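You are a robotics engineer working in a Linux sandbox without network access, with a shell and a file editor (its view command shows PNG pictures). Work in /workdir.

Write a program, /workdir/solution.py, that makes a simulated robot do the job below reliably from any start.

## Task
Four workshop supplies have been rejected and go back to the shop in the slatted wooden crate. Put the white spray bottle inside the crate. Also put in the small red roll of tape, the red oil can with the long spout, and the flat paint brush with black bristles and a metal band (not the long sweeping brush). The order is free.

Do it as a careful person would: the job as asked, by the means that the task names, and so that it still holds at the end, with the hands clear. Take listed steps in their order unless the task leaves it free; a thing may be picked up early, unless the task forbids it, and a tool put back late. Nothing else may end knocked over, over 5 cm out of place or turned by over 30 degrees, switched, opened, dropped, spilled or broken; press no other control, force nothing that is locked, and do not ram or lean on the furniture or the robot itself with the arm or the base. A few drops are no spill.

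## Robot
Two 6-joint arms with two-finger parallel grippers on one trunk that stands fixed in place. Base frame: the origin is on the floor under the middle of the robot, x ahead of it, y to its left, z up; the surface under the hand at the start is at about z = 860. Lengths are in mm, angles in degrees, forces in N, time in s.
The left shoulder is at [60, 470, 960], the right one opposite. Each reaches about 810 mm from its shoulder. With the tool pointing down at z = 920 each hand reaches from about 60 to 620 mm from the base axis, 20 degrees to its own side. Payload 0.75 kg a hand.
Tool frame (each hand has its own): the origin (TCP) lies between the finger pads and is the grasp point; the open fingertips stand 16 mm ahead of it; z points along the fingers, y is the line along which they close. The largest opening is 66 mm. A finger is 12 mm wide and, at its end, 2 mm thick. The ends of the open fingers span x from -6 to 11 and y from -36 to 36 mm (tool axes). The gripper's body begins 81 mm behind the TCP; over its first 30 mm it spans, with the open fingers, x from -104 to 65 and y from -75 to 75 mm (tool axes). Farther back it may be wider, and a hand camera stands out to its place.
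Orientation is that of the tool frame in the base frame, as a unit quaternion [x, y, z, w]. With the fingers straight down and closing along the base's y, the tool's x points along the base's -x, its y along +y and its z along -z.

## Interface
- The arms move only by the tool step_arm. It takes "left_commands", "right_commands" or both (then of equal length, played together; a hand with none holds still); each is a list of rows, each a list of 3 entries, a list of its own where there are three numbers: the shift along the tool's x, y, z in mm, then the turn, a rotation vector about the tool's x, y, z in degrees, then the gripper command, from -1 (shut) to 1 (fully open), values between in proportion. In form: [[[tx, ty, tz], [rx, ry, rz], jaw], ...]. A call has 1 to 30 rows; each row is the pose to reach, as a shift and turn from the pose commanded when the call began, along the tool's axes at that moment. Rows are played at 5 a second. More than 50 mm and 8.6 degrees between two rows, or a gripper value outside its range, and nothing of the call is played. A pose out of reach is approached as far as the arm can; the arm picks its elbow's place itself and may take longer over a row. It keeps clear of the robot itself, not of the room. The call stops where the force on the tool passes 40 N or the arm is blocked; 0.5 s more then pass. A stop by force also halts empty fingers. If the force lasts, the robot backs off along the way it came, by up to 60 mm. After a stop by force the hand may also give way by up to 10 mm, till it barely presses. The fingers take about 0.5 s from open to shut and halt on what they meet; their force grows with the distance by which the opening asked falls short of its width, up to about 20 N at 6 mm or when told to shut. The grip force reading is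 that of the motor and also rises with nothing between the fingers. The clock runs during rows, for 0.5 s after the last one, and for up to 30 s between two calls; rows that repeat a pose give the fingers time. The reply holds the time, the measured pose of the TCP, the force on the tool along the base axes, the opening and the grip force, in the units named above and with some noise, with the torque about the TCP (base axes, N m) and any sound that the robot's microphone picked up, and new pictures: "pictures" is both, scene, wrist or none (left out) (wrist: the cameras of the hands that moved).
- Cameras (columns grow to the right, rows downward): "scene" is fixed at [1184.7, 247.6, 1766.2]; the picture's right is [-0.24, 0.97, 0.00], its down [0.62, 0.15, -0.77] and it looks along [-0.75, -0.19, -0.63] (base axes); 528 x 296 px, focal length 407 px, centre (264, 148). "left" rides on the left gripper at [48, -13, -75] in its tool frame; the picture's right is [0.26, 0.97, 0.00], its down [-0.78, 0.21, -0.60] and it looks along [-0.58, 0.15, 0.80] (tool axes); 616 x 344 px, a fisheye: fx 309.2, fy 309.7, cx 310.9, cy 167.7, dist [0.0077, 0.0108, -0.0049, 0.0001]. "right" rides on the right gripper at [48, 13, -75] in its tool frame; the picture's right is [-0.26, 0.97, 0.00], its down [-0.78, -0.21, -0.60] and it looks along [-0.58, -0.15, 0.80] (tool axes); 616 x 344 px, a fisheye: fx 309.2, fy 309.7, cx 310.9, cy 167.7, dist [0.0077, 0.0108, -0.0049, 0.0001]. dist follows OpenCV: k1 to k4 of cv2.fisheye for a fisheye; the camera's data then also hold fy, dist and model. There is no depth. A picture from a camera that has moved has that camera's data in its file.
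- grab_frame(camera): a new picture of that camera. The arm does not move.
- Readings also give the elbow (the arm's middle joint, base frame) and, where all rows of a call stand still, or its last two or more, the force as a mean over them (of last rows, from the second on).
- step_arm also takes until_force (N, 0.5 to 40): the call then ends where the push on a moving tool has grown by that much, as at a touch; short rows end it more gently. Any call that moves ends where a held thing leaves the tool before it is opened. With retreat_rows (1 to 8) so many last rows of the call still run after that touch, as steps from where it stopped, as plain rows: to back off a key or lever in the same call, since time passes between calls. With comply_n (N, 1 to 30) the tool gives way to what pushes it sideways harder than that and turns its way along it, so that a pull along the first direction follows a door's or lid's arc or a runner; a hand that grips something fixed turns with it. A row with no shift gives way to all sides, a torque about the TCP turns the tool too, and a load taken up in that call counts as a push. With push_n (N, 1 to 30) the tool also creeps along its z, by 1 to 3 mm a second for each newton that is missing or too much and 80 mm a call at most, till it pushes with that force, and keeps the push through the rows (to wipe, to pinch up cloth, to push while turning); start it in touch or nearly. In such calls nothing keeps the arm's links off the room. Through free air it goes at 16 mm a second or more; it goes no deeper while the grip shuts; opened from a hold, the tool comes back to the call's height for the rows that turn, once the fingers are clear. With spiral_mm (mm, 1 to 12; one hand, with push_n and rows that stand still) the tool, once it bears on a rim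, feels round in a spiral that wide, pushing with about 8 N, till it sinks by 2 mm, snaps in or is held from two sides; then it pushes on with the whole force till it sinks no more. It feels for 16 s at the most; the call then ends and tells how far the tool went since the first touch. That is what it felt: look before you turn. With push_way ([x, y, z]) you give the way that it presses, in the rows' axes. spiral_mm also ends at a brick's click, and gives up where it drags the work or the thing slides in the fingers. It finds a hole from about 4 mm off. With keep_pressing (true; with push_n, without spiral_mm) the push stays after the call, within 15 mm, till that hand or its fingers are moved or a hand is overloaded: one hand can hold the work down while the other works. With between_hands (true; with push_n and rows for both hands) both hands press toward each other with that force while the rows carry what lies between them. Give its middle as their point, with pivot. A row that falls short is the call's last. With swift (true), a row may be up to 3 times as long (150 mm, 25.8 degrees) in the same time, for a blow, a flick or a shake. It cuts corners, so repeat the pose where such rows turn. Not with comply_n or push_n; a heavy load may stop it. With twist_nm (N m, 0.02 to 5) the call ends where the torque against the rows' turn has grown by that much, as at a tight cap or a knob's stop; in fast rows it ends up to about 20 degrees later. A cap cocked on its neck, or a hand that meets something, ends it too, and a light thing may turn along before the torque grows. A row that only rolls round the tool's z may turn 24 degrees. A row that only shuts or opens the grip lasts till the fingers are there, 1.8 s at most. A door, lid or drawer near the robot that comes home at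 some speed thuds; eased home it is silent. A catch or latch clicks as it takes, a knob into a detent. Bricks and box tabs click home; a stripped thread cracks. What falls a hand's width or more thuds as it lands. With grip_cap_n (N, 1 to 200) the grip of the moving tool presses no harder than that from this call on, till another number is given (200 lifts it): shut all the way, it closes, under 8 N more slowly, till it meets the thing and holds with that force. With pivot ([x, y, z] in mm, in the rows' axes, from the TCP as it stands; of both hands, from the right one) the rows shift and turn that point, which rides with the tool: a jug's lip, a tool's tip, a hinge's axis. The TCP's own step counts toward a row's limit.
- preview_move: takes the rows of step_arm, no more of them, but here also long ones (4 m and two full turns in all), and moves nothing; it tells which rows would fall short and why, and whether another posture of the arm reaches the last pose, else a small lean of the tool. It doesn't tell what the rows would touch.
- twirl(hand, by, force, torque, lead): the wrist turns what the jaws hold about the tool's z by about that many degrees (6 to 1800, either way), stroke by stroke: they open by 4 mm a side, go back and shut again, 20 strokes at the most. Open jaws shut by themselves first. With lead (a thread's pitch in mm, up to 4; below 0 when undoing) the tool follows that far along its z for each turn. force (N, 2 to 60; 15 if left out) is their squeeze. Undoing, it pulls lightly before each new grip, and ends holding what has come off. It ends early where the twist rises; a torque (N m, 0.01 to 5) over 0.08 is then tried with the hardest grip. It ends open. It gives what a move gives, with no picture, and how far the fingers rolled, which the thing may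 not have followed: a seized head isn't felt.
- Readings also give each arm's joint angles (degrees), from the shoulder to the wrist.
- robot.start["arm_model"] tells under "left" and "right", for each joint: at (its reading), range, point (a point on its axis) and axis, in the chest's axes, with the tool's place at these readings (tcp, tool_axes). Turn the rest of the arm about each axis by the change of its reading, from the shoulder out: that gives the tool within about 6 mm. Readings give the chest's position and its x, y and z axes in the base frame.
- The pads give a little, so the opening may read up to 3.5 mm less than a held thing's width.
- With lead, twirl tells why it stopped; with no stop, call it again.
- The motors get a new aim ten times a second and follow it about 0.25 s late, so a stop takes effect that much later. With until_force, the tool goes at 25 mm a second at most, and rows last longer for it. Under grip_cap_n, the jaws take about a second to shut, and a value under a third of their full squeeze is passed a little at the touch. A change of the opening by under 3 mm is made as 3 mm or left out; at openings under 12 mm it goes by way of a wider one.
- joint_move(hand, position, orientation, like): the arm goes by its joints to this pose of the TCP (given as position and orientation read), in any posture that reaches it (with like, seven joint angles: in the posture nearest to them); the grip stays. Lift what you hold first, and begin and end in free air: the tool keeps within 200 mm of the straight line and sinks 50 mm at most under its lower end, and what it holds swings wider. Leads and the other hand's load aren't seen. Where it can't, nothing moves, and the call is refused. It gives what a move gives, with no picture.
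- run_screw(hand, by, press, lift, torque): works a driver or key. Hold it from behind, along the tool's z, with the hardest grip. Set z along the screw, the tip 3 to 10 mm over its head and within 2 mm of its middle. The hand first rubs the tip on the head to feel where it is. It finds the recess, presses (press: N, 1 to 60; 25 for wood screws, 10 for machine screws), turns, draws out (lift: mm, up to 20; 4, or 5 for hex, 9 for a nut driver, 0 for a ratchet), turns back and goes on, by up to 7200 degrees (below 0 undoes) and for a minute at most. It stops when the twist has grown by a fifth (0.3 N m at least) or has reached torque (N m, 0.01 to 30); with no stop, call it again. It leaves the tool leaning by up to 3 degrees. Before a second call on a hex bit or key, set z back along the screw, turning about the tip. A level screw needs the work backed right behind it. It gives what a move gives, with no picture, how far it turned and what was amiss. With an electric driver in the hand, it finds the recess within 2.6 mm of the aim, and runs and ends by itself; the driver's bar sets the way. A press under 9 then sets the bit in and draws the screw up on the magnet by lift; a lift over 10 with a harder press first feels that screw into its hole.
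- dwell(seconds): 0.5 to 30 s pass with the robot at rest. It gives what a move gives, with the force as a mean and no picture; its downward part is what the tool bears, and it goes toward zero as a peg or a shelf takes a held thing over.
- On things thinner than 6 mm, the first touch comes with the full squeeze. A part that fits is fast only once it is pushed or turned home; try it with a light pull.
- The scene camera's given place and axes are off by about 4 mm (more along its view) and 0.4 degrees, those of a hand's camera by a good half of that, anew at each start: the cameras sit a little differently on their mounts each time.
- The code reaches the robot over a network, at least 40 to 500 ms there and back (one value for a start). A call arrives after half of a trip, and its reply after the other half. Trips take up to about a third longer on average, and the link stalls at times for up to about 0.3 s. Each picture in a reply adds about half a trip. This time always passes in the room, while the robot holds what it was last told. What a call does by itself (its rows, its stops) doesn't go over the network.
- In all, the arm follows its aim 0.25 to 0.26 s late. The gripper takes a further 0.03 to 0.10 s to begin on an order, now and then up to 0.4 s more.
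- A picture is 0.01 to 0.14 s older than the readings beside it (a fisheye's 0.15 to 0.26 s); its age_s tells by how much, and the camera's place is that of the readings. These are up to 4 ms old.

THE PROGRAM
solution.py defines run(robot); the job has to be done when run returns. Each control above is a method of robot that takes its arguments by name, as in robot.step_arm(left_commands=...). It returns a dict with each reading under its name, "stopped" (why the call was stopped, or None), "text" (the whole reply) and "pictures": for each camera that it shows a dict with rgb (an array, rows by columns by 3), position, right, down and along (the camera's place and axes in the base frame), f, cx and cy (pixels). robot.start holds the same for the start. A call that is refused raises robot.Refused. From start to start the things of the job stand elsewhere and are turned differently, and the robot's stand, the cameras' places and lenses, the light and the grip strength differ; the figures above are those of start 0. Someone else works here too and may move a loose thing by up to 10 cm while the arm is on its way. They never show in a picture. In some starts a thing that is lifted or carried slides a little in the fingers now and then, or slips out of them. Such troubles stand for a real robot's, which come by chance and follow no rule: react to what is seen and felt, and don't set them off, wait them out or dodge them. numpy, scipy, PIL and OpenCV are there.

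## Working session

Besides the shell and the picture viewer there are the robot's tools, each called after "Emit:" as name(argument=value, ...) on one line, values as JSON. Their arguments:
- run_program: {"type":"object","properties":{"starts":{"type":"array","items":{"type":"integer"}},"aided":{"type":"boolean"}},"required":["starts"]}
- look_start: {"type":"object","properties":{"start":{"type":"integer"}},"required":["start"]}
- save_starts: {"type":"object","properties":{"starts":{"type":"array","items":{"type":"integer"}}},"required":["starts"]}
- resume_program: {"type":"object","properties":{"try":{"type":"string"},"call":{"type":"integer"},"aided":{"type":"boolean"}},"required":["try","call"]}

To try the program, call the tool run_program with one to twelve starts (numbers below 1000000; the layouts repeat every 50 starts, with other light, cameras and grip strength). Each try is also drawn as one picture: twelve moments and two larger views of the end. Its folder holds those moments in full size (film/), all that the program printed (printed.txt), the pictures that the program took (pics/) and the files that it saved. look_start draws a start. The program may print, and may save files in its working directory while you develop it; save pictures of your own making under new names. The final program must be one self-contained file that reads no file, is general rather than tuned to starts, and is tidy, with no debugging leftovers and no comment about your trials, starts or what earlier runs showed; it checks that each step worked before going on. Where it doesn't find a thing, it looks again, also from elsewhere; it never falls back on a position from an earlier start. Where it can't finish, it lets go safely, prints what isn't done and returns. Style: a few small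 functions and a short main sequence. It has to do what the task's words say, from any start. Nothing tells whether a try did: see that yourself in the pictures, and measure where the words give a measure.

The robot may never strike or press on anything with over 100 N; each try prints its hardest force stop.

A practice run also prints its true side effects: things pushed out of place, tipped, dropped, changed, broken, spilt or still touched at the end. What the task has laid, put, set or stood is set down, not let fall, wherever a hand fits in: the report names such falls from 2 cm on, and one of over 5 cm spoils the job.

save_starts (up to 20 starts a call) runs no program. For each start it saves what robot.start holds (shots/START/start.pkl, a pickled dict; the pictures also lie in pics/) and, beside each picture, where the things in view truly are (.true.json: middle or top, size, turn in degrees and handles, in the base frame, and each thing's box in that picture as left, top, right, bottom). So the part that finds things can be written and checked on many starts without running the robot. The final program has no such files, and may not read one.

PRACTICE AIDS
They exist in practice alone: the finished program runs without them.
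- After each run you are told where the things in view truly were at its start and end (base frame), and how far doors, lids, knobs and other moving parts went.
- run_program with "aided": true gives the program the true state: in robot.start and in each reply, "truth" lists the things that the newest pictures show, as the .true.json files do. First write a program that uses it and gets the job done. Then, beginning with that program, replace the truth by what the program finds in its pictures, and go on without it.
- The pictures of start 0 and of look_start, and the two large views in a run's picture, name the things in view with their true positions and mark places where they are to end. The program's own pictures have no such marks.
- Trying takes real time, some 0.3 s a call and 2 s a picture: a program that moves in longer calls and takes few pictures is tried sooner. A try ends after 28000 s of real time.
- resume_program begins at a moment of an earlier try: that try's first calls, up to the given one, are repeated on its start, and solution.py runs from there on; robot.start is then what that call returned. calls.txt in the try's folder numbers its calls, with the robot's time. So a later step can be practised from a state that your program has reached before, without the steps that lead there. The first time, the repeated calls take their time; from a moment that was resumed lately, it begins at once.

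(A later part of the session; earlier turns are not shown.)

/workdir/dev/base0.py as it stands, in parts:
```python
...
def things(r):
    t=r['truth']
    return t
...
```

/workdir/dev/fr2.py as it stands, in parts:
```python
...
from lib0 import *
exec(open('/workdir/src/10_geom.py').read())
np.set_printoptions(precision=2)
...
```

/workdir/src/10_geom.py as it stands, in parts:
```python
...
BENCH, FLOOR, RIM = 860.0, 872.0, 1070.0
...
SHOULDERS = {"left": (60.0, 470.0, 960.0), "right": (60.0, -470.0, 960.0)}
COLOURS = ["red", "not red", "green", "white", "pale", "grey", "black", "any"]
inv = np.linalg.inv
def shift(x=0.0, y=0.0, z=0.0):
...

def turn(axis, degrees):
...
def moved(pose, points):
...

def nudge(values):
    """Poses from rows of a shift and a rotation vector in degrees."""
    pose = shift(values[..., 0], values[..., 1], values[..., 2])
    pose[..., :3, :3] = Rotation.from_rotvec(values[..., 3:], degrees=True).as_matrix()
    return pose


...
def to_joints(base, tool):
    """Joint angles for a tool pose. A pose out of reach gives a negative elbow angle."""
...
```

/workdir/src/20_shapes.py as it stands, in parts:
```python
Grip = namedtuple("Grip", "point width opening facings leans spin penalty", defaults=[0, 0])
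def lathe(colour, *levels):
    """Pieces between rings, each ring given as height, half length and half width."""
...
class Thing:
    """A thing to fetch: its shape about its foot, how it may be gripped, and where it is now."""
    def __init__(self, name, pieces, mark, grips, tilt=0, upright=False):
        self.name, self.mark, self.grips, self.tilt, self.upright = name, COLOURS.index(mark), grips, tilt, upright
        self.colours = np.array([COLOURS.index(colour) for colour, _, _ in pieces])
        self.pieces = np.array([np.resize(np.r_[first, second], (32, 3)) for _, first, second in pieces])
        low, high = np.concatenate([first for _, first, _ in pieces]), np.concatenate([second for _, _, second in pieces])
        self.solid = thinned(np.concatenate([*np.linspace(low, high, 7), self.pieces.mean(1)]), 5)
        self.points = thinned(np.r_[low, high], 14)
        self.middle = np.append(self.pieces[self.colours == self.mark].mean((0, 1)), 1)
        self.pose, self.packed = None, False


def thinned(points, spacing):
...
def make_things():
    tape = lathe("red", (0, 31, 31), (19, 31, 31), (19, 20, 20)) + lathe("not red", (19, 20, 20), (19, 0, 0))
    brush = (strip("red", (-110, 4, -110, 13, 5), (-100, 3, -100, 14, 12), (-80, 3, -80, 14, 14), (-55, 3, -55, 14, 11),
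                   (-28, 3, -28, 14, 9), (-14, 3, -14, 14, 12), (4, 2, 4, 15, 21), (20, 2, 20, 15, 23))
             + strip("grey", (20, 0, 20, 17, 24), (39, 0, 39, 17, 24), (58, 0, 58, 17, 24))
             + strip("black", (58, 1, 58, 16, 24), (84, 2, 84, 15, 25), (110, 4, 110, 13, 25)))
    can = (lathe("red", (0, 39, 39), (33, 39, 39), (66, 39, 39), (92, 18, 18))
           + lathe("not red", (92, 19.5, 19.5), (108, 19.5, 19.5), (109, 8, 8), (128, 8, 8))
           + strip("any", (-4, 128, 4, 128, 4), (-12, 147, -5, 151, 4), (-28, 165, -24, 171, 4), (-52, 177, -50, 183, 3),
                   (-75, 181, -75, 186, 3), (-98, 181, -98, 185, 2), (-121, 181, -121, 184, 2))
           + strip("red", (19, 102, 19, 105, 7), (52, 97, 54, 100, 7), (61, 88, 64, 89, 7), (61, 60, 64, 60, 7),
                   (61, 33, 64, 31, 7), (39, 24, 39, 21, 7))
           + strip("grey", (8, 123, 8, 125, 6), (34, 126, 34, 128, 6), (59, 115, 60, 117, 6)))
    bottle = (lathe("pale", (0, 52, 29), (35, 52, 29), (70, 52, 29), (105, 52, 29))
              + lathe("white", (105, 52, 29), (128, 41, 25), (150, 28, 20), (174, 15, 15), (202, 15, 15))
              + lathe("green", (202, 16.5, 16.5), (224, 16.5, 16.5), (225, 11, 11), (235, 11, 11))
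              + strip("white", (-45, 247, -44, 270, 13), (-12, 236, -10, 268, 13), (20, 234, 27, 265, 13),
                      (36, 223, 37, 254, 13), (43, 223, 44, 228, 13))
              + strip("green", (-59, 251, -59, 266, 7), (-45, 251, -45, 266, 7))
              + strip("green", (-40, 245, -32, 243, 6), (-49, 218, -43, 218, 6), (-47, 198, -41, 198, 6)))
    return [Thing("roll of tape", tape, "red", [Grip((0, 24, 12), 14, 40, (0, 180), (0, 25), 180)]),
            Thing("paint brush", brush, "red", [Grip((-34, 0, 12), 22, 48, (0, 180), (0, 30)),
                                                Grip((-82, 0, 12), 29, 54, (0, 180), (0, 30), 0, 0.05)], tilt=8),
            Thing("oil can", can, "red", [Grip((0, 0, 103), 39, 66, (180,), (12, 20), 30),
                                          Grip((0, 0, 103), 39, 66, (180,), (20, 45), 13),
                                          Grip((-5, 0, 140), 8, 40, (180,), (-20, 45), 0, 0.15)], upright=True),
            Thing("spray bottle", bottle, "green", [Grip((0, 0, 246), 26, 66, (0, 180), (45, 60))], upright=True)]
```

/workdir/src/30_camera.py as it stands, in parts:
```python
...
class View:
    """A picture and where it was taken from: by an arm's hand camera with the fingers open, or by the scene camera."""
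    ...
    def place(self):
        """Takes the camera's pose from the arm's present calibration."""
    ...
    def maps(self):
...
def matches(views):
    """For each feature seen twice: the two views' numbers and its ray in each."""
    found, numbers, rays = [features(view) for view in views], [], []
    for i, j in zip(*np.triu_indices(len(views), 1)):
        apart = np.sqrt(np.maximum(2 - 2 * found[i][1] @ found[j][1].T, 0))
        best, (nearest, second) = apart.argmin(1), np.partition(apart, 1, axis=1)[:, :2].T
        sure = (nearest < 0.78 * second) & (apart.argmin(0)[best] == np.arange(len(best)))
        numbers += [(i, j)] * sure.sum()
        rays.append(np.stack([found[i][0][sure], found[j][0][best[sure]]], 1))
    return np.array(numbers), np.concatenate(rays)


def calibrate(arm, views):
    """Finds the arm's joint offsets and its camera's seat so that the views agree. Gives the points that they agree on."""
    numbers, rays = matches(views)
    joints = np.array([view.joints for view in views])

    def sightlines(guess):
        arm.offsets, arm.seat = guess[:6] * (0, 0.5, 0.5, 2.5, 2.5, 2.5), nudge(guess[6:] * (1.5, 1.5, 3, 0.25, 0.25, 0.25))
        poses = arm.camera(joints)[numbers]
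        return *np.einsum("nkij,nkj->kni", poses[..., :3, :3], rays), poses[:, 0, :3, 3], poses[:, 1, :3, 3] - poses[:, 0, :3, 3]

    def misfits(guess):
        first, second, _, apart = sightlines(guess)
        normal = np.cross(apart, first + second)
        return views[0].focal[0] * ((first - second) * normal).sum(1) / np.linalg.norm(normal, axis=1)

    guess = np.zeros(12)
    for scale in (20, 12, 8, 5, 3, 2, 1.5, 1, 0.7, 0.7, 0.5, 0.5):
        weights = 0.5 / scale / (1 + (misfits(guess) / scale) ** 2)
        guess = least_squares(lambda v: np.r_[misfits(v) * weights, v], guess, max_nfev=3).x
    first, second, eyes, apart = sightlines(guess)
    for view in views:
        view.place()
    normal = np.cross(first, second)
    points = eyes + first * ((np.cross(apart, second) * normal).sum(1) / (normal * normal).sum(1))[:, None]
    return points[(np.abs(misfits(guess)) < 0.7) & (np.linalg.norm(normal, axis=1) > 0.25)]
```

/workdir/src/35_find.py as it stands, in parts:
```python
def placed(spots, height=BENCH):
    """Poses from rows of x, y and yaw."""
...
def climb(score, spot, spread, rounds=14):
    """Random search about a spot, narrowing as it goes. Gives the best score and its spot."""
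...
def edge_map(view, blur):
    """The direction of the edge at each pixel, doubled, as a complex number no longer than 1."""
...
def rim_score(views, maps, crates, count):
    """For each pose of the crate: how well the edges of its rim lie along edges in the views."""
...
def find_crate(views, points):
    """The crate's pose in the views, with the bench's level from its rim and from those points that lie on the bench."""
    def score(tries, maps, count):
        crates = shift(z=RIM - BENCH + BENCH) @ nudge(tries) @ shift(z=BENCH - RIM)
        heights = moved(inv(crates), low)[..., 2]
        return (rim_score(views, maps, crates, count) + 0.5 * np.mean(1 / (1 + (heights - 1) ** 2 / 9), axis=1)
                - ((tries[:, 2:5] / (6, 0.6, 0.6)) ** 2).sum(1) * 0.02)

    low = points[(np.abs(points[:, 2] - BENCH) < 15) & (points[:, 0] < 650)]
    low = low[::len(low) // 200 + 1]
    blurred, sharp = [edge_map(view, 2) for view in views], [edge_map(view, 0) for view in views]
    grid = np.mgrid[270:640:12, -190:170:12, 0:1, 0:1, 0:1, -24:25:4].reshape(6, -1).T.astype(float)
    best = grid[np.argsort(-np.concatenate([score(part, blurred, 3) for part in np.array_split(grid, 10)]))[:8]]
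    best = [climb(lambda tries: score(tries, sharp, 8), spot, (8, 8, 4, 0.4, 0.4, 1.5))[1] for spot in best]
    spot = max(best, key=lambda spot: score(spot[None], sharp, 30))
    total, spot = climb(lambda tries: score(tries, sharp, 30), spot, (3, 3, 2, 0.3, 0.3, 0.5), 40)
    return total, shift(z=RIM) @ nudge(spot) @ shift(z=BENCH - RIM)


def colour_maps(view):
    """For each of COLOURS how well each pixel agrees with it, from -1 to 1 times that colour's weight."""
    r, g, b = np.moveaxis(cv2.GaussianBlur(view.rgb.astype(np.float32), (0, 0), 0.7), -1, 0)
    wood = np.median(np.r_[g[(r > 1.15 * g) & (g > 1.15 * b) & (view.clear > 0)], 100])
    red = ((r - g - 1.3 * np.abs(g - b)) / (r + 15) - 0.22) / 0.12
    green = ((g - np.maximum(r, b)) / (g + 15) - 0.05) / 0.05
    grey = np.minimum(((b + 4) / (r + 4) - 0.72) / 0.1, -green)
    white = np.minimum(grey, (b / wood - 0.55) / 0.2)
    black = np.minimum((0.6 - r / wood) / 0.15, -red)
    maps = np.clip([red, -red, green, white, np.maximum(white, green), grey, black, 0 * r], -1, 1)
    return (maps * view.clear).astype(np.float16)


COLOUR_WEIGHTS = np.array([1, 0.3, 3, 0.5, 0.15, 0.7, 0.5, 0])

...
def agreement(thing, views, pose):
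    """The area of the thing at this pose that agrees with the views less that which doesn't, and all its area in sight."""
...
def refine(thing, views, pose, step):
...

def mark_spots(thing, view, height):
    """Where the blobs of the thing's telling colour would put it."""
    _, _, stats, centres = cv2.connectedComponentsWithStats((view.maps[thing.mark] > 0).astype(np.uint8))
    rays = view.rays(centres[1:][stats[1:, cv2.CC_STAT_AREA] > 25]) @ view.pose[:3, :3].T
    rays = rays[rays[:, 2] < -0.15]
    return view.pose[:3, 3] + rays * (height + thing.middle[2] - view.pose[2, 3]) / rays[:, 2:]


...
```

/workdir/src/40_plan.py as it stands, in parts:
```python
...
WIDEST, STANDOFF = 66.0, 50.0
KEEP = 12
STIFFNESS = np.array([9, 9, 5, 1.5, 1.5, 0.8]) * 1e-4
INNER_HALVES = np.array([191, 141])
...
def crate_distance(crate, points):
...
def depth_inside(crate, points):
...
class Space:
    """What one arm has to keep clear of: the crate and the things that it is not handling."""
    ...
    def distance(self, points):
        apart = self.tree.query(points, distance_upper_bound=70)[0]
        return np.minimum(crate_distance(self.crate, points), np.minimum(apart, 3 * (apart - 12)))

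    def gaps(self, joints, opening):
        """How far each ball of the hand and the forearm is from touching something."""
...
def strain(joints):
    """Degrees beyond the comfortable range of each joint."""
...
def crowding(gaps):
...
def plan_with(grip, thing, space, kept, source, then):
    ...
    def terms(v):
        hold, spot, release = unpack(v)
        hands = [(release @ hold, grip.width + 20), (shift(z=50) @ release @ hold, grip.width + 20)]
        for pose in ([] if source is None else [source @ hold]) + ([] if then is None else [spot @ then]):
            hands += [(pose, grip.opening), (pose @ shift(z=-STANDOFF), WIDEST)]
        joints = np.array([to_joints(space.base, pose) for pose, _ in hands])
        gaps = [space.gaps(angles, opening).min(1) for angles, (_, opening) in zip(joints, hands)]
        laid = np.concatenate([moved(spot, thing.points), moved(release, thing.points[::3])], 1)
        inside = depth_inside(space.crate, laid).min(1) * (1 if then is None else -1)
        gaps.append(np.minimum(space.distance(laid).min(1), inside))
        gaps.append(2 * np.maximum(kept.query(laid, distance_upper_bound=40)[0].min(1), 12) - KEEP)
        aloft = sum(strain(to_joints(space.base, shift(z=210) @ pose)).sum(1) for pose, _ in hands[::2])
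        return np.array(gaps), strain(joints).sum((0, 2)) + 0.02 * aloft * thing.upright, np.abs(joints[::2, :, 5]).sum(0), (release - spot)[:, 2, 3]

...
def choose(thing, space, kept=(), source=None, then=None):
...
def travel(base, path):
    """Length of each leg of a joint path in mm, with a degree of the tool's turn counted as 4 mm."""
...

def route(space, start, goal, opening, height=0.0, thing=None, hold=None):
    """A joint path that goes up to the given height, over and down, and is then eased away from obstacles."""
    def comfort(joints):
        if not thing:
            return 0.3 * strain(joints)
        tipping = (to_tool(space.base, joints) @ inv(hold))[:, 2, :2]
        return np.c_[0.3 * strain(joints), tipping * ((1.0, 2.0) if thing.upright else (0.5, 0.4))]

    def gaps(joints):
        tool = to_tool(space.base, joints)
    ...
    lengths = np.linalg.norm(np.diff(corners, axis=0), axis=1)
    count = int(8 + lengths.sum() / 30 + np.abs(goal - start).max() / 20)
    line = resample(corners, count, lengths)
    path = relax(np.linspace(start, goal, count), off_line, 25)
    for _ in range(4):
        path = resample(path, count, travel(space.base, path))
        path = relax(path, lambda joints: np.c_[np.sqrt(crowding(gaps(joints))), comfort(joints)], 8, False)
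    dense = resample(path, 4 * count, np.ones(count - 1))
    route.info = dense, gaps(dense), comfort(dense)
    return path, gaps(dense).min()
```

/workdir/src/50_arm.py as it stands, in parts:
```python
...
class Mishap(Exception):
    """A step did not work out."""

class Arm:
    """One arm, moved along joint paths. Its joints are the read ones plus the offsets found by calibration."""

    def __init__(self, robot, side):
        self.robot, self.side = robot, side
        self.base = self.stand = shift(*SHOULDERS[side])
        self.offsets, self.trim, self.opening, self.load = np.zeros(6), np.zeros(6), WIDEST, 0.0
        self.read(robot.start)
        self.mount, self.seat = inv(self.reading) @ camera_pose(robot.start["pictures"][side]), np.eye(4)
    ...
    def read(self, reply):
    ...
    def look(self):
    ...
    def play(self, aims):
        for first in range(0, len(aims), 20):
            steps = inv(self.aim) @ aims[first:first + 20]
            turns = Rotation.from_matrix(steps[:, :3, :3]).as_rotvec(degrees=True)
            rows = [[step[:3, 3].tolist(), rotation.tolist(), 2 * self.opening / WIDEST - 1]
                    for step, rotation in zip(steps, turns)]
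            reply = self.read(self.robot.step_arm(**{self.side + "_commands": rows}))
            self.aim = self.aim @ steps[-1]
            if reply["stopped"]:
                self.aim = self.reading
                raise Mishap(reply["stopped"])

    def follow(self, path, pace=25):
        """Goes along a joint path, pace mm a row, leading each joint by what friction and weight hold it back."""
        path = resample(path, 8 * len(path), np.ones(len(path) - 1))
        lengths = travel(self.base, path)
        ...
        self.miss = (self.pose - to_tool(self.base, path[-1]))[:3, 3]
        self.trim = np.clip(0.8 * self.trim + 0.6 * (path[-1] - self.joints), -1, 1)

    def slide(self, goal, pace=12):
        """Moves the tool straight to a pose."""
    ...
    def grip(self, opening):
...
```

```bash
cd /workdir && cp -r src /tmp/src_bak1 && python - <<'E'
import re
def sub(f,a,b):
    s=open(f).read(); assert s.count(a)==1,(f,a,s.count(a)); open(f,'w').write(s.replace(a,b))
sub('src/10_geom.py','COLOURS = ["red", "not red", "green", "white", "pale", "grey", "black", "any"]','COLOURS = ["red", "not red", "bare", "green", "white", "pale", "grey", "black", "any"]')
sub('src/10_geom.py','def nudge(values):','''def apart(first, second):
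    """The level distance between two points."""
    return np.hypot(first[0] - second[0], first[1] - second[1])


def nudge(values):''')
sub('src/20_shapes.py','''        low, high = np.concatenate([first for _, first, _ in pieces]), np.concatenate([second for _, _, second in pieces])
        self.solid = thinned(np.concatenate([*np.linspace(low, high, 7), self.pieces.mean(1)]), 5)
        self.points = thinned(np.r_[low, high], 14)
        self.middle = np.append(self.pieces[self.colours == self.mark].mean((0, 1)), 1)
        self.pose, self.packed = None, False
''','''        low, high = np.concatenate([ends for colour, *ends in pieces if colour != "bare"], axis=1)
        self.solid = thinned(np.concatenate([*np.linspace(low, high, 7), self.pieces.mean(1)]), 5)
        self.points = thinned(np.r_[low, high], 14)
        marked = self.pieces[self.colours == self.mark]
        self.middle = np.append(np.average(marked.mean(1), 0, np.ptp(marked, axis=1).prod(1)), 1)
        self.pose, self.packed, self.tries = None, False, 0
''')
sub('src/20_shapes.py','''    tape = lathe("red", (0, 31, 31), (19, 31, 31), (19, 20, 20)) + lathe("not red", (19, 20, 20), (19, 0, 0))
''','''    tape = (lathe("bare", (0, 39, 39), (0, 31, 31)) + lathe("red", (0, 31, 31), (19, 31, 31), (19, 20, 20))
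            + lathe("not red", (19, 20, 20), (19, 0, 0)))
''')
sub('src/20_shapes.py','''    return [Thing("roll of tape", tape, "red", [Grip((0, 24, 12), 14, 40, (0, 180), (0, 25), 180)]),
            Thing("paint brush", brush, "red", [Grip((-34, 0, 12), 22, 48, (0, 180), (0, 30)),
                                                Grip((-82, 0, 12), 29, 54, (0, 180), (0, 30), 0, 0.05)], tilt=8),
''','''    return [Thing("paint brush", brush, "red", [Grip((-34, 0, 12), 22, 48, (0, 180), (0, 30)),
                                                Grip((-82, 0, 12), 29, 54, (0, 180), (0, 30), 0, 0.05)], tilt=8),
            Thing("roll of tape", tape, "red", [Grip((0, 24, 12), 14, 40, (0, 180), (0, 25), 180)]),
''')
sub('src/30_camera.py','''        apart = np.sqrt(np.maximum(2 - 2 * found[i][1] @ found[j][1].T, 0))
        best, (nearest, second) = apart.argmin(1), np.partition(apart, 1, axis=1)[:, :2].T
        sure = (nearest < 0.78 * second) & (apart.argmin(0)[best] == np.arange(len(best)))''','''        unlike = np.sqrt(np.maximum(2 - 2 * found[i][1] @ found[j][1].T, 0))
        best, (nearest, second) = unlike.argmin(1), np.partition(unlike, 1, axis=1)[:, :2].T
        sure = (nearest < 0.78 * second) & (unlike.argmin(0)[best] == np.arange(len(best)))''')
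s=open('src/30_camera.py').read().replace('_, apart = sightlines','_, between = sightlines').replace('np.cross(apart,','np.cross(between,').replace('eyes, apart =','eyes, between ='); open('src/30_camera.py','w').write(s)
sub('src/35_find.py','[red, -red, green,','[red, -red, -red, green,')
sub('src/35_find.py','np.array([1, 0.3, 3, 0.5,','np.array([1, 0.5, 0.5, 3, 0.5,')
sub('src/35_find.py','shift(z=RIM - BENCH + BENCH)','shift(z=RIM)')
sub('src/35_find.py','''def colour_maps(view):''','''def crate_offset(view, crate):
    """The shift and turn about its middle by which the crate seems displaced in one view, as x, y and yaw."""
    def score(tries):
        return rim_score([view], edges, crate @ placed(tries, 0), 20)

    edges = [edge_map(view, 0.5)]
    grid = np.mgrid[-112:113:4, -112:113:4, 0:1].reshape(3, -1).T.astype(float)
    crate_offset.info = np.r_[score(grid).max(), score(np.zeros((1, 3)))]  # DEV
    return climb(score, grid[score(grid).argmax()], (3, 3, 1))[1]


def colour_maps(view):''')
s=open('src/35_find.py').read()
s=s[:s.index('def mark_spots')]+'''def sightings(thing, views, pose):
    """Those of the views that plainly show the thing at this pose."""
    fits = [agreement(thing, [view], pose) for view in views]
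    return [view for view, (fit, area) in zip(views, fits) if fit > max(0.4 * area, 900)]


def mark_spots(thing, view):
    """Where on the bench the blobs of the thing's telling colour would put it."""
    _, _, stats, centres = cv2.connectedComponentsWithStats((view.maps[thing.mark] > 0).astype(np.uint8))
    rays = view.rays(centres[1:][stats[1:, cv2.CC_STAT_AREA] > 20]) @ view.pose[:3, :3].T
    rays = rays[rays[:, 2] < -0.15]
    return view.pose[:3, 3] + rays * (BENCH + thing.middle[2] - view.pose[2, 3]) / rays[:, 2:]


def rested(crate, pose):
    """The pose at the height of what lies under it, the bench or the crate's floor."""
    return shift(z=(FLOOR if depth_inside(crate, pose[:3, 3]) > 0 else BENCH) - pose[2, 3]) @ pose


def find(thing, views, crate, allowed, guesses=()):
    """The pose in which the thing fits these views best with its mark at an allowed place, or None."""
    def fit(pose):
        return agreement(thing, views, pose)[0] if allowed(pose @ thing.middle) else -np.inf

    turns = turn("z", np.arange(0, 360, 10))
    starts = [max(rested(crate, shift(*spot)) @ turns[::2] @ shift(*-thing.middle[:2]),
                  key=lambda pose: agreement(thing, [view], pose)[0])
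              for view in views for spot in mark_spots(thing, view) if allowed(spot)]
    poses = [refine(thing, views, start, 16) for start in sorted(starts, key=fit)[-3:]]
    poses = [max(pose @ turns, key=fit) for pose in sorted(poses, key=fit)[-1:]]
    poses = [refine(thing, sightings(thing, views, pose) or views, pose, 6) for pose in [*guesses, *poses]]
    return max((pose for pose in poses if fit(pose) > -np.inf), key=fit, default=None)
'''
open('src/35_find.py','w').write(s)
sub('src/40_plan.py','KEEP = 12\n','')
sub('src/40_plan.py','''        gaps.append(2 * np.maximum(kept.query(laid, distance_upper_bound=40)[0].min(1), 12) - KEEP)''','''        gaps.append(2 * np.maximum(kept.query(laid, distance_upper_bound=40)[0].min(1) - 12, 0))''')
sub('src/40_plan.py','(shift(z=50) @ release @ hold, grip.width + 20)]','(shift(z=50) @ release @ hold, WIDEST)]')
sub('src/40_plan.py','''        apart = self.tree.query(points, distance_upper_bound=70)[0]
        return np.minimum(crate_distance(self.crate, points), np.minimum(apart, 3 * (apart - 12)))''','''        nearest = self.tree.query(points, distance_upper_bound=70)[0]
        return np.minimum(crate_distance(self.crate, points), np.minimum(nearest, 3 * (nearest - 12)))''')
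sub('src/40_plan.py','''def route(space, start, goal, opening, height=0.0, thing=None, hold=None):
    """A joint path that goes up to the given height, over and down, and is then eased away from obstacles."""''','''def arch(space, start, goal, opening, height, thing, hold):
    """A joint path that goes up to this height, over and down, eased away from obstacles, and its narrowest gap."""''')
sub('src/40_plan.py','''    route.info = dense, gaps(dense), comfort(dense)
    return path, gaps(dense).min()
''','''    arch.info = dense, gaps(dense), comfort(dense)  # DEV
    return path, gaps(dense).min(), crowding(gaps(dense).min(1)).max() + 0.2 * strain(dense).sum(1).max()


def route(space, start, goal, opening, height, thing=None, hold=None):
    """The roomiest of several arches between two postures."""
    paths = [arch(space, start, goal, opening, height + extra, thing, hold) for extra in (0, 70, -70)]
    log("gaps", [(round(p[1]), round(p[2], 2)) for p in paths])  # DEV
    return min(paths, key=lambda path: path[2])[0]
''')
E
cat > src/60_job.py <<'E'


VIEWPOINTS = np.array([(0, -5, 68, 0, 117, 0), (37, -4, 68, 0, 116, 82), (6, -25, 72, 18, 104, 118),
                       (13, 24, 34, 0, 118, 105), (-52, 22, 24, 30, 116, 60), (-33, 22, 32, -10, 108, 30),
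                       (-60, 12, 44, 10, 105, -30), (-52, 22, 24, -30, 116, -60), (-35, 11, 34, 10, 106, -133),
                       (-20, -4, 51, -30, 114, -111), (-21, -29, 86, -21, 105, -37)], float)
HOME = VIEWPOINTS[0]


def tour(arm, viewpoints):
    """Takes a picture from each viewpoint, given as joints of the left arm, and comes home."""
    views, mirror = [], 1 if arm.side == "left" else (-1, 1, 1, -1, 1, -1)
    for joints in viewpoints:
        arm.follow(np.array([arm.joints, joints * mirror]), 30)
        views.append(arm.look())
    arm.follow(np.array([arm.joints, HOME]), 30)
    return views


class Job:
    """What is known of the bench, and the steps of the job."""

    def __init__(self, robot):
        self.robot, self.things, self.random = robot, make_things(), np.random.default_rng(0)
        self.arms = [Arm(robot, side) for side in SHOULDERS]
        self.crate, self.scene_seat, self.surveys = None, np.eye(4), 0

    def scene(self):
        view = View(self.robot.grab_frame(camera="scene")["pictures"]["scene"])
        view.pose = self.scene_seat @ view.pose
        return view

    def space(self, arm, without=None):
        return Space(arm.base, self.crate, [thing for thing in self.things if thing is not without])

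    def survey(self):
        """Looks over the bench with both hands, from other places each time, and finds the crate and the things."""
        viewpoints = VIEWPOINTS + self.random.uniform(-1, 1, VIEWPOINTS.shape) * (5, 0, 0, 5, 0, 15) * (self.surveys > 0)
        self.surveys += 1
        views, crates = [], []
        for arm in self.arms:
            arm.base, taken = arm.stand, tour(arm, viewpoints)
            score, crate = find_crate(taken, calibrate(arm, taken))
            log("S", arm.side, round(score, 2), crate[:3, 3], arm.offsets)  # DEV
            views, crates = views + taken, crates + [crate]
            if score < 1.3:
                raise Mishap("the crate is not plainly in sight")
        middle = np.mean(crates, axis=0)
        self.crate = placed(np.r_[middle[:2, 3], np.degrees(np.arctan2(middle[1, 0], middle[0, 0]))])
        for arm, crate in zip(self.arms, crates):
            arm.base = self.crate @ inv(crate) @ arm.stand
        for view in views:
            view.place()
        self.scene_seat = np.eye(4)
        self.scene_seat = self.crate @ inv(self.crate @ placed(crate_offset(self.scene(), self.crate), 0))
        dev_crate(self)  # DEV
        self.locate(views)

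    def locate(self, views):
        """Finds the things, the largest first, so that a red patch is not taken for two of them."""
        marks = []

        def allowed(spot):
            return 100 < spot[0] < 690 and all(apart(spot, mark) > 45 for mark in marks)

        for thing in sorted(self.things, key=lambda thing: -len(thing.solid)):
            pose = find(thing, views, self.crate, allowed)
            dev_found(self, "survey", thing, views, pose)  # DEV
            if pose is not None and len(sightings(thing, views, pose)) > 1:
                thing.pose, thing.packed = pose, self.inside(thing, pose)
                marks.append(pose @ thing.middle)
            elif not thing.packed:
                thing.pose = None

    def inside(self, thing, pose):
        return depth_inside(self.crate, moved(pose, thing.points)).min() > -15

    def recheck(self, thing, views):
        """Holds a thing's believed place against new views, the first a close one. Tells whether any plainly shows it."""
        believed = thing.pose
        marks = [other.pose @ other.middle for other in self.things if other is not thing and other.pose is not None]
        pose = find(thing, views, self.crate, lambda spot: apart(spot, believed @ thing.middle) < 150
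                    and all(apart(spot, mark) > 45 for mark in marks), [believed])
        dev_found(self, "recheck", thing, views, pose)  # DEV
        seen = [] if pose is None else sightings(thing, views, pose)
        fit, area = agreement(thing, views[:1], believed)
        if seen and apart(pose[:3, 3], believed[:3, 3]) > 20:
            thing.pose = pose
            raise Mishap(f"the {thing.name} is not where it was")
        if not seen and area > 1500 and fit < 0:
            raise Mishap(f"the {thing.name} is gone from its place")
        if views[0] in seen and not thing.upright:
            thing.pose = refine(thing, views[:1], believed, 6)
        return bool(seen)

    def check_crate(self):
        view = self.scene()
        offset = crate_offset(view, self.crate)
        log("C", offset, crate_offset.info.round(2).tolist())  # DEV
        if np.hypot(*offset[:2]) > 20:
            raise Mishap("the crate is not where it was")
        return view

    def arm_for(self, thing):
        return self.arms[int(thing.pose[1, 3] < self.crate[1, 3])]

    def plan(self, arm, thing):
        """Plans a carry into the crate that leaves room for the tall things, or first one that turns the thing on the bench."""
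        kept, space = [], self.space(arm, thing)
        for other in self.things:
            if other.upright and other is not thing and other.pose is not None and not other.packed:
                packed = Space(self.arm_for(other).base, self.crate, [each for each in self.things if each.packed])
                kept.append(moved(choose(other, packed, kept).spot, other.solid))
        plan = choose(thing, space, kept, thing.pose)
        dev_plan("direct", thing, plan)  # DEV
        if plan.cost > 1.4 and thing.tries < 3:
            ideal = choose(thing, space, kept)
            dev_plan("ideal", thing, ideal)  # DEV
            if ideal.cost < plan.cost - 0.5:
                turning = choose(thing, space, (), thing.pose, ideal.hold)
                dev_plan("turning", thing, turning)  # DEV
                plan = min(plan, turning, key=lambda each: each.cost)
        if plan.cost > 15:
            raise Mishap(f"there is no room to take the {thing.name} to the crate")
        return plan

    def take(self, arm, thing, plan):
        """Goes to the thing, looking twice on the way, and grips it."""
        goal = to_joints(arm.base, thing.pose @ plan.hold @ shift(z=-STANDOFF))
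        path = route(self.space(arm), arm.joints, goal, WIDEST, RIM + 90)
        halt = np.searchsorted(np.cumsum(travel(arm.base, path)), travel(arm.base, path).sum() - 110)
        for part in (path[:halt + 1], path[halt:]):
            if len(part) > 1:
                arm.follow(part)
                self.recheck(thing, [arm.look(), self.scene()])
        arm.opening = plan.grip.opening
        arm.slide(thing.pose @ plan.hold @ shift(z=-15))
        arm.slide(thing.pose @ plan.hold)
        log("M at", arm.miss)  # DEV
        arm.grip(0)
        arm.load = float(thing.upright)
        return inv(thing.pose) @ arm.pose

    def bring(self, arm, thing, grip, hold, release):
        """Lifts the held thing, carries it over and lowers it. After a stop it starts afresh from where it is."""
        for stops in range(3):
            try:
                goal = shift(z=6 * stops) @ release @ hold
                arm.slide(shift(z=40) @ arm.pose)
                check_held(arm, thing, grip)
                arm.follow(route(self.space(arm, thing), arm.joints, to_joints(arm.base, shift(z=25) @ goal),
                                 grip.width, RIM + grip.point[2] + 45, thing, hold))
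                check_held(arm, thing, grip)
                if self.inside(thing, release):
                    self.check_crate()
                arm.slide(goal)
                log("M down", arm.miss)  # DEV
                return
            except Stopped as stop:
                log("STOP", stop)  # DEV
                check_held(arm, thing, grip)
        raise Mishap(f"the way is blocked for the {thing.name}")

    def withdraw(self, arm, grip):
        """Lets go, backs out and goes home. Gives the views from there and from on the way."""
        arm.load = 0.0
        arm.grip(max(arm.opening, min(grip.width + 20, WIDEST)))
        arm.slide(shift(z=45) @ arm.pose)
        arm.grip(WIDEST)
        views = [arm.look()]
        arm.follow(route(self.space(arm), arm.joints, HOME, WIDEST, RIM + 90))
        return views + [arm.look(), self.scene()]

    def carry(self, thing):
        """Carries a thing to the planned spot and checks that it is there. One that can't get there is put back."""
        thing.tries += 1
        arm = self.arm_for(thing)
        plan = self.plan(arm, thing)
        try:
            hold = self.take(arm, thing, plan)
            check_held(arm, thing, plan.grip)
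            try:
                self.bring(arm, thing, plan.grip, hold, plan.release)
            except Mishap:
                check_held(arm, thing, plan.grip)
                self.bring(arm, thing, plan.grip, hold, thing.pose)
                raise
            thing.pose = plan.spot
        finally:
            views = self.withdraw(arm, plan.grip)
        if not self.recheck(thing, views):
            raise Mishap(f"the {thing.name} is not seen where it was set down")
        thing.packed = self.inside(thing, thing.pose)


def check_held(arm, thing, grip):
    if not -8 < arm.width - grip.width < 12 or arm.width < 4:
        raise Mishap(f"the {thing.name} is not in the fingers")


def run(robot):
    job = Job(robot)
    for _ in range(9):
        try:
            job.survey()
            if job.surveys < 3 and any(thing.pose is None for thing in job.things):
                continue
            for thing in job.things:
                while thing.pose is not None and not thing.packed and thing.tries < 5:
                    job.carry(thing)
        except (Mishap, robot.Refused) as trouble:
            print("Looking again:", trouble)
        if all(thing.packed for thing in job.things):
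            break
    missing = [thing.name for thing in job.things if not thing.packed]
    print("Not in the crate: " + ", ".join(missing) if missing else "All four things are in the crate.")
E
python - <<'E'
def sub(f,a,b):
    s=open(f).read(); assert s.count(a)==1,(f,a,s.count(a)); open(f,'w').write(s.replace(a,b))
sub('/workdir/src/50_arm.py','''class Arm:''','''class Stopped(Mishap):
    """The robot cut a move short."""


class Arm:''')
sub('/workdir/src/50_arm.py','raise Mishap(reply["stopped"])','raise Stopped(reply["stopped"])')
sub('/workdir/src/50_arm.py','''[:3, 3]
        self.trim = np.clip''','''[:3, 3]  # DEV
        self.trim = np.clip''')
E
cat > dev/aid2.py <<'E'


import pickle, time, builtins
np.set_printoptions(precision=1, suppress=True, linewidth=220)
NAMES={'roll of tape':('insulating tape',0),'paint brush':('paint brush',0),'oil can':('oil can',28),'spray bottle':('spray bottle',3.5)}
LOGF=None
def log(*a):
    global LOGF
    LOGF=LOGF or open('log.txt','w')
    builtins.print(*a,file=LOGF,flush=True)
def print(*a):
    log('PRINT',*a); builtins.print(*a)
class Spy:
    def __init__(s,robot):
        s.r=robot; s.start=robot.start; s.Refused=robot.Refused; s.T={}; s.L=[]; s.note(robot.start); s.t=0
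    def note(s,r):
        for t in r.get('truth') or []:
            o=s.T.get(t['name'])
            if t['name'] in [v[0] for v in NAMES.values()]+['wooden crate'] and (not o or np.abs(np.subtract(t['centre'],o['centre'])).max()>2):
                log('T',t['name'],t['centre'],t['yaw'],t.get('tilt'),t['foot_top_z'])
            s.T[t['name']]=t
    def __getattr__(s,name):
        def call(**kw):
            r=getattr(s.r,name)(**kw); s.L.append((name,kw,r))
            side=kw.get('hand') or ('left' if 'left_commands' in kw else 'right')
            if name=='dwell': pass
            elif side+'_position' in r:
                log('   #%d'%len(s.L),name,side,len(kw.get(side+'_commands',[])),'t',r['time'],'p',np.array(r[side+'_position']),'f',np.array(r[side+'_force']),'w',r[side+'_grip_width'],r[side+'_finger_force'],r['stopped'] or '',[l for l in r['text'].split('\n') if 'sound' in l or 'heard' in l] or '')
            else: log('   #%d'%len(s.L),name,kw)
            s.note(r)
            return r
        return call
    def save(s): pickle.dump((s.start,s.L),open('log.pkl','wb'))
def true_pose(T,name):
    k,dx=NAMES[name]; t=T[k]; return shift(*t['centre'][:2],t['foot_top_z'][0])@turn('z',t['yaw'])@shift(dx)
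def true_crate(T):
    t=T['wooden crate']; return shift(*t['centre'][:2],860)@turn('z',(t['yaw']+90)%180-90)
def yaw(P): return np.degrees(np.arctan2(P[1,0],P[0,0]))
def wrap(a): return (a+180)%360-180
def dev_crate(job):
    log('CRATE',job.crate[:2,3],'%.1f'%yaw(job.crate),'scene',(job.scene_seat@job.crate-job.crate)[:2,3],crate_offset.info.round(2).tolist(),'cpu %.0f'%time.process_time())
def dev_found(job,tag,thing,views,pose):
    if pose is None: return log('F',tag,thing.name,None)
    T=job.robot.T; e=''
    if NAMES[thing.name][0] in T and 'wooden crate' in T:
        G=job.crate@inv(true_crate(T))@true_pose(T,thing.name); e='err %s %.0f'%((pose-G)[:2,3],wrap(yaw(pose)-yaw(G)))
    A=[agreement(thing,[v],pose) for v in views]
    log('F',tag,thing.name,pose[:3,3],'%.0f'%yaw(pose),e,'' if thing.pose is None else 'd %s'%(pose-thing.pose)[:2,3],'seen',len(sightings(thing,views,pose)),
        ' '.join('%.2f/%d'%(f/a,a/100) if a>200 else '-' for f,a in (A if len(A)<5 else sorted(A,key=lambda x:-x[0])[:6])))
def dev_plan(tag,t,p):
    x,(g,s,r,f)=p.info
    log('P',tag,t.name,t.grips.index(p.grip),'cost %.2f'%p.cost,'gaps',g.round(),'strain %.0f'%s,x,'spot',p.spot[:2,3],'%.0f'%yaw(p.spot))
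real_run=run
def run(robot):
    robot=Spy(robot)
    try: real_run(robot)
    except Exception as e:
        import traceback; log(traceback.format_exc()); print('crash',e)
    finally: log('cpu %.0f'%time.process_time()); robot.save()
E
cat > dev/mk.sh <<'E'
#!/bin/bash
# mk.sh        -> logging build;  mk.sh final -> clean build
cd /workdir
if [ "$1" = final ]; then cat src/[1-6]*.py | grep -v '# DEV$' > solution.py; else cat src/[1-6]*.py dev/aid2.py "$@" > solution.py; fi
python -m pyflakes solution.py 2>/dev/null | head; python -c "import ast;ast.parse(open('/workdir/solution.py').read())"
E
dev/mk.sh; cat /tmp/p7a.txt
```

```text
25 [520. -90.] *ush1  1.2 [ 9 22] |  ape0  0.4 [19 31] | *can2  1.8 [ 1 18] |  tle0  0.3 [59 31] 13s
17 [520. -90.]  ush1  1.2 [10 20] |  ape0  0.2 [22 38] | *can2  1.8 [ 1 17] |  tle0  0.6 [19 33] 14s
34 [549. -36.]  ush1  0.6 [16 49] |  ape0  0.4 [20 37] | *can2  1.3 [ 6 19] |  tle0  0.5 [31 11] 11s
 0 [520. -40.]  ush0  0.6 [13 34] |  ape0  0.4 [20 33] |  can1  0.9 [15 18] |  tle0  0.5 [33 25] 8s
22 [520. -40.]  ush0  0.5 [14 43] |  ape0  0.4 [20 33] | *can1  1.1 [13 18] |  tle0  0.4 [36 20] 9s
26 [470. -90.]  ush0  0.6 [13 36] |  ape0  0.2 [21 41] | *can1  1.1 [11 12] |  tle0  0.2 [42 39] 13s
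12 [513.  34.]  ush1  0.5 [18 30] |  ape0  0.5 [14 59] | *can1  0.3 [37 34] |  tle0  0.3 [34 22] 12s
13 [520.  10.]  ush0  0.3 [21 45] |  ape0  0.5 [18 25] | *can1  0.4 [26 26] |  tle0  0.5 [31 21] 10s
14 [470. -40.]  ush0  0.7 [14 22] |  ape0  0.4 [14 70] |  can1  1.1 [25 19] |  tle0  0.1 [35 31] 8s
33 [455. -71.]  ush0  0.4 [18 40] |  ape0  0.2 [19 46] | *can1  0.8 [19 11] |  tle0  0.3 [35 34] 13s
```

Emit:
run_program(starts=[11,25], aided=true)

```text
start 11: the program ran to its end; ended at 812 s after 518 calls; force stops 1, the hardest at 40 N; side effects: none; picture: runs/010_start11/film.png
truly, at the start (base frame, mm): spray bottle middle [332.0, -297.0, 995.0], turned -3.0 degrees; wooden crate middle [449.0, -26.0, 965.0], turned 172.0 degrees; insulating tape middle [300.0, -381.0, 869.0], turned 82.0 degrees; oil can middle [449.0, 231.0, 953.0], turned 176.0 degrees; paint brush middle [344.0, 399.0, 868.0], turned -54.0 degrees; spray bottle trigger middle [295.0, -295.0, 1085.0], turned to -0.0 degrees (shut 0.0, open 20.0); hex bolt middle [482.0, -438.0, 888.0], turned -163.0 degrees; hex bolt middle [502.0, -373.0, 866.0], turned -109.0 degrees; hex nut middle [538.0, -432.0, 864.0], turned 180.0 degrees; hex bolt middle [503.0, -321.0, 866.0], turned 83.0 degrees; pine test block middle [535.0, 600.0, 879.0], turned -177.0 degrees; 9/16 inch spanner middle [565.0, 395.0, 864.0], turned -172.0 degrees; hex nut middle [551.0, -344.0, 864.0], turned -134.0 degrees; hex nut middle [568.0, -369.0, 864.0], turned -157.0 degrees; flat washer middle [586.0, -422.0, 861.0], turned -169.0 degrees; hex bolt middle [502.0, -254.0, 866.0], turned -143.0 degrees
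truly, at the end (base frame, mm): spray bottle middle [549.0, -111.0, 1007.0], turned 26.0 degrees; wooden crate middle [449.0, -26.0, 965.0], turned 172.0 degrees; insulating tape middle [333.0, -79.0, 881.0], turned -89.0 degrees; oil can middle [523.0, -27.0, 965.0], turned 163.0 degrees; paint brush middle [392.0, -15.0, 880.0], turned -51.0 degrees; hex bolt middle [482.0, -438.0, 888.0], turned -163.0 degrees; hex bolt middle [502.0, -373.0, 866.0], turned -109.0 degrees; hex nut middle [538.0, -432.0, 864.0], turned 180.0 degrees; spray bottle trigger middle [516.0, -127.0, 1097.0], turned to -0.0 degrees (shut 0.0, open 20.0); hex bolt middle [503.0, -321.0, 866.0], turned 83.0 degrees; pine test block middle [535.0, 600.0, 879.0], turned -177.0 degrees; 9/16 inch spanner middle [565.0, 395.0, 864.0], turned -172.0 degrees; hex nut middle [551.0, -344.0, 864.0], turned -134.0 degrees; hex nut middle [568.0, -369.0, 864.0], turned -157.0 degrees; hex bolt middle [502.0, -254.0, 866.0], turned -143.0 degrees; flat washer middle [586.0, -422.0, 861.0], turned -169.0 degrees
truly, parts that move: spray bottle trigger turns from 0 (shut) to 20 (open) degrees: -0 at the start, -0 to -0 on the way, -0 at the end; hanger wheel turns from 0 (shut) to 360 (open) degrees: 0 at the start, 0 to 0 on the way, 0 at the end
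Looking again: the paint brush is not in the fingers
Looking again: stopped in row 1 (left hand): the force on the tool passed its limit at 40 N (the readings are from after the stop); the commanded pose is now the measured one
Looking again: the oil can is not in the fingers
Looking again: the spray bottle is not seen where it was set down
All four things are in the crate.

start 25: the program ran to its end; ended at 1477 s after 851 calls; force stops 0; side effects: none; picture: runs/010_start25/film.png
truly, at the start (base frame, mm): spray bottle middle [327.0, -374.0, 995.0], turned -37.0 degrees; wooden crate middle [520.0, -90.0, 965.0], turned -180.0 degrees; insulating tape middle [469.0, -425.0, 869.0], turned -73.0 degrees; oil can middle [476.0, 161.0, 953.0], turned -35.0 degrees; paint brush middle [350.0, 310.0, 868.0], turned 172.0 degrees; spray bottle trigger middle [298.0, -352.0, 1085.0], turned to -0.0 degrees (shut 0.0, open 20.0); hex bolt middle [532.0, -488.0, 888.0], turned -163.0 degrees; hex bolt middle [552.0, -423.0, 866.0], turned -109.0 degrees; hex bolt middle [553.0, -371.0, 866.0], turned 83.0 degrees; pine test block middle [585.0, 550.0, 879.0], turned -177.0 degrees; safety goggles middle [370.0, 790.0, 897.0], turned -80.0 degrees; hex nut middle [588.0, -482.0, 864.0], turned 180.0 degrees; hex nut middle [601.0, -394.0, 864.0], turned -134.0 degrees; hex nut middle [618.0, -419.0, 864.0], turned -157.0 degrees; 9/16 inch spanner middle [615.0, 345.0, 864.0], turned -172.0 degrees; flat washer middle [636.0, -472.0, 861.0], turned -169.0 degrees
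truly, at the end (base frame, mm): spray bottle middle [513.0, -204.0, 1009.0], turned 21.0 degrees; wooden crate middle [520.0, -90.0, 965.0], turned -180.0 degrees; insulating tape middle [395.0, -145.0, 881.0], turned -14.0 degrees; oil can middle [508.0, -107.0, 980.0], turned 156.0 degrees; paint brush middle [450.0, -71.0, 885.0], turned -56.0 degrees; spray bottle trigger middle [489.0, -236.0, 1098.0], turned to -0.0 degrees (shut 0.0, open 20.0); hex bolt middle [532.0, -488.0, 888.0], turned -163.0 degrees; hex bolt middle [552.0, -423.0, 866.0], turned -109.0 degrees; hex bolt middle [553.0, -371.0, 866.0], turned 83.0 degrees; pine test block middle [585.0, 550.0, 879.0], turned -177.0 degrees; safety goggles middle [370.0, 790.0, 897.0], turned -80.0 degrees; hex nut middle [588.0, -482.0, 864.0], turned 180.0 degrees
truly, parts that move: spray bottle trigger turns from 0 (shut) to 20 (open) degrees: -0 at the start, -0 to -0 on the way, -0 at the end
Looking again: the paint brush is not seen where it was set down
Looking again: the spray bottle is not where it was
Looking again: the spray bottle is not where it was
Looking again: the spray bottle is not where it was
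Looking again: the spray bottle is not where it was
Looking again: the spray bottle is not where it was
Looking again: there is no room to take the paint brush to the crate
Not in the crate: paint brush, spray bottle
```

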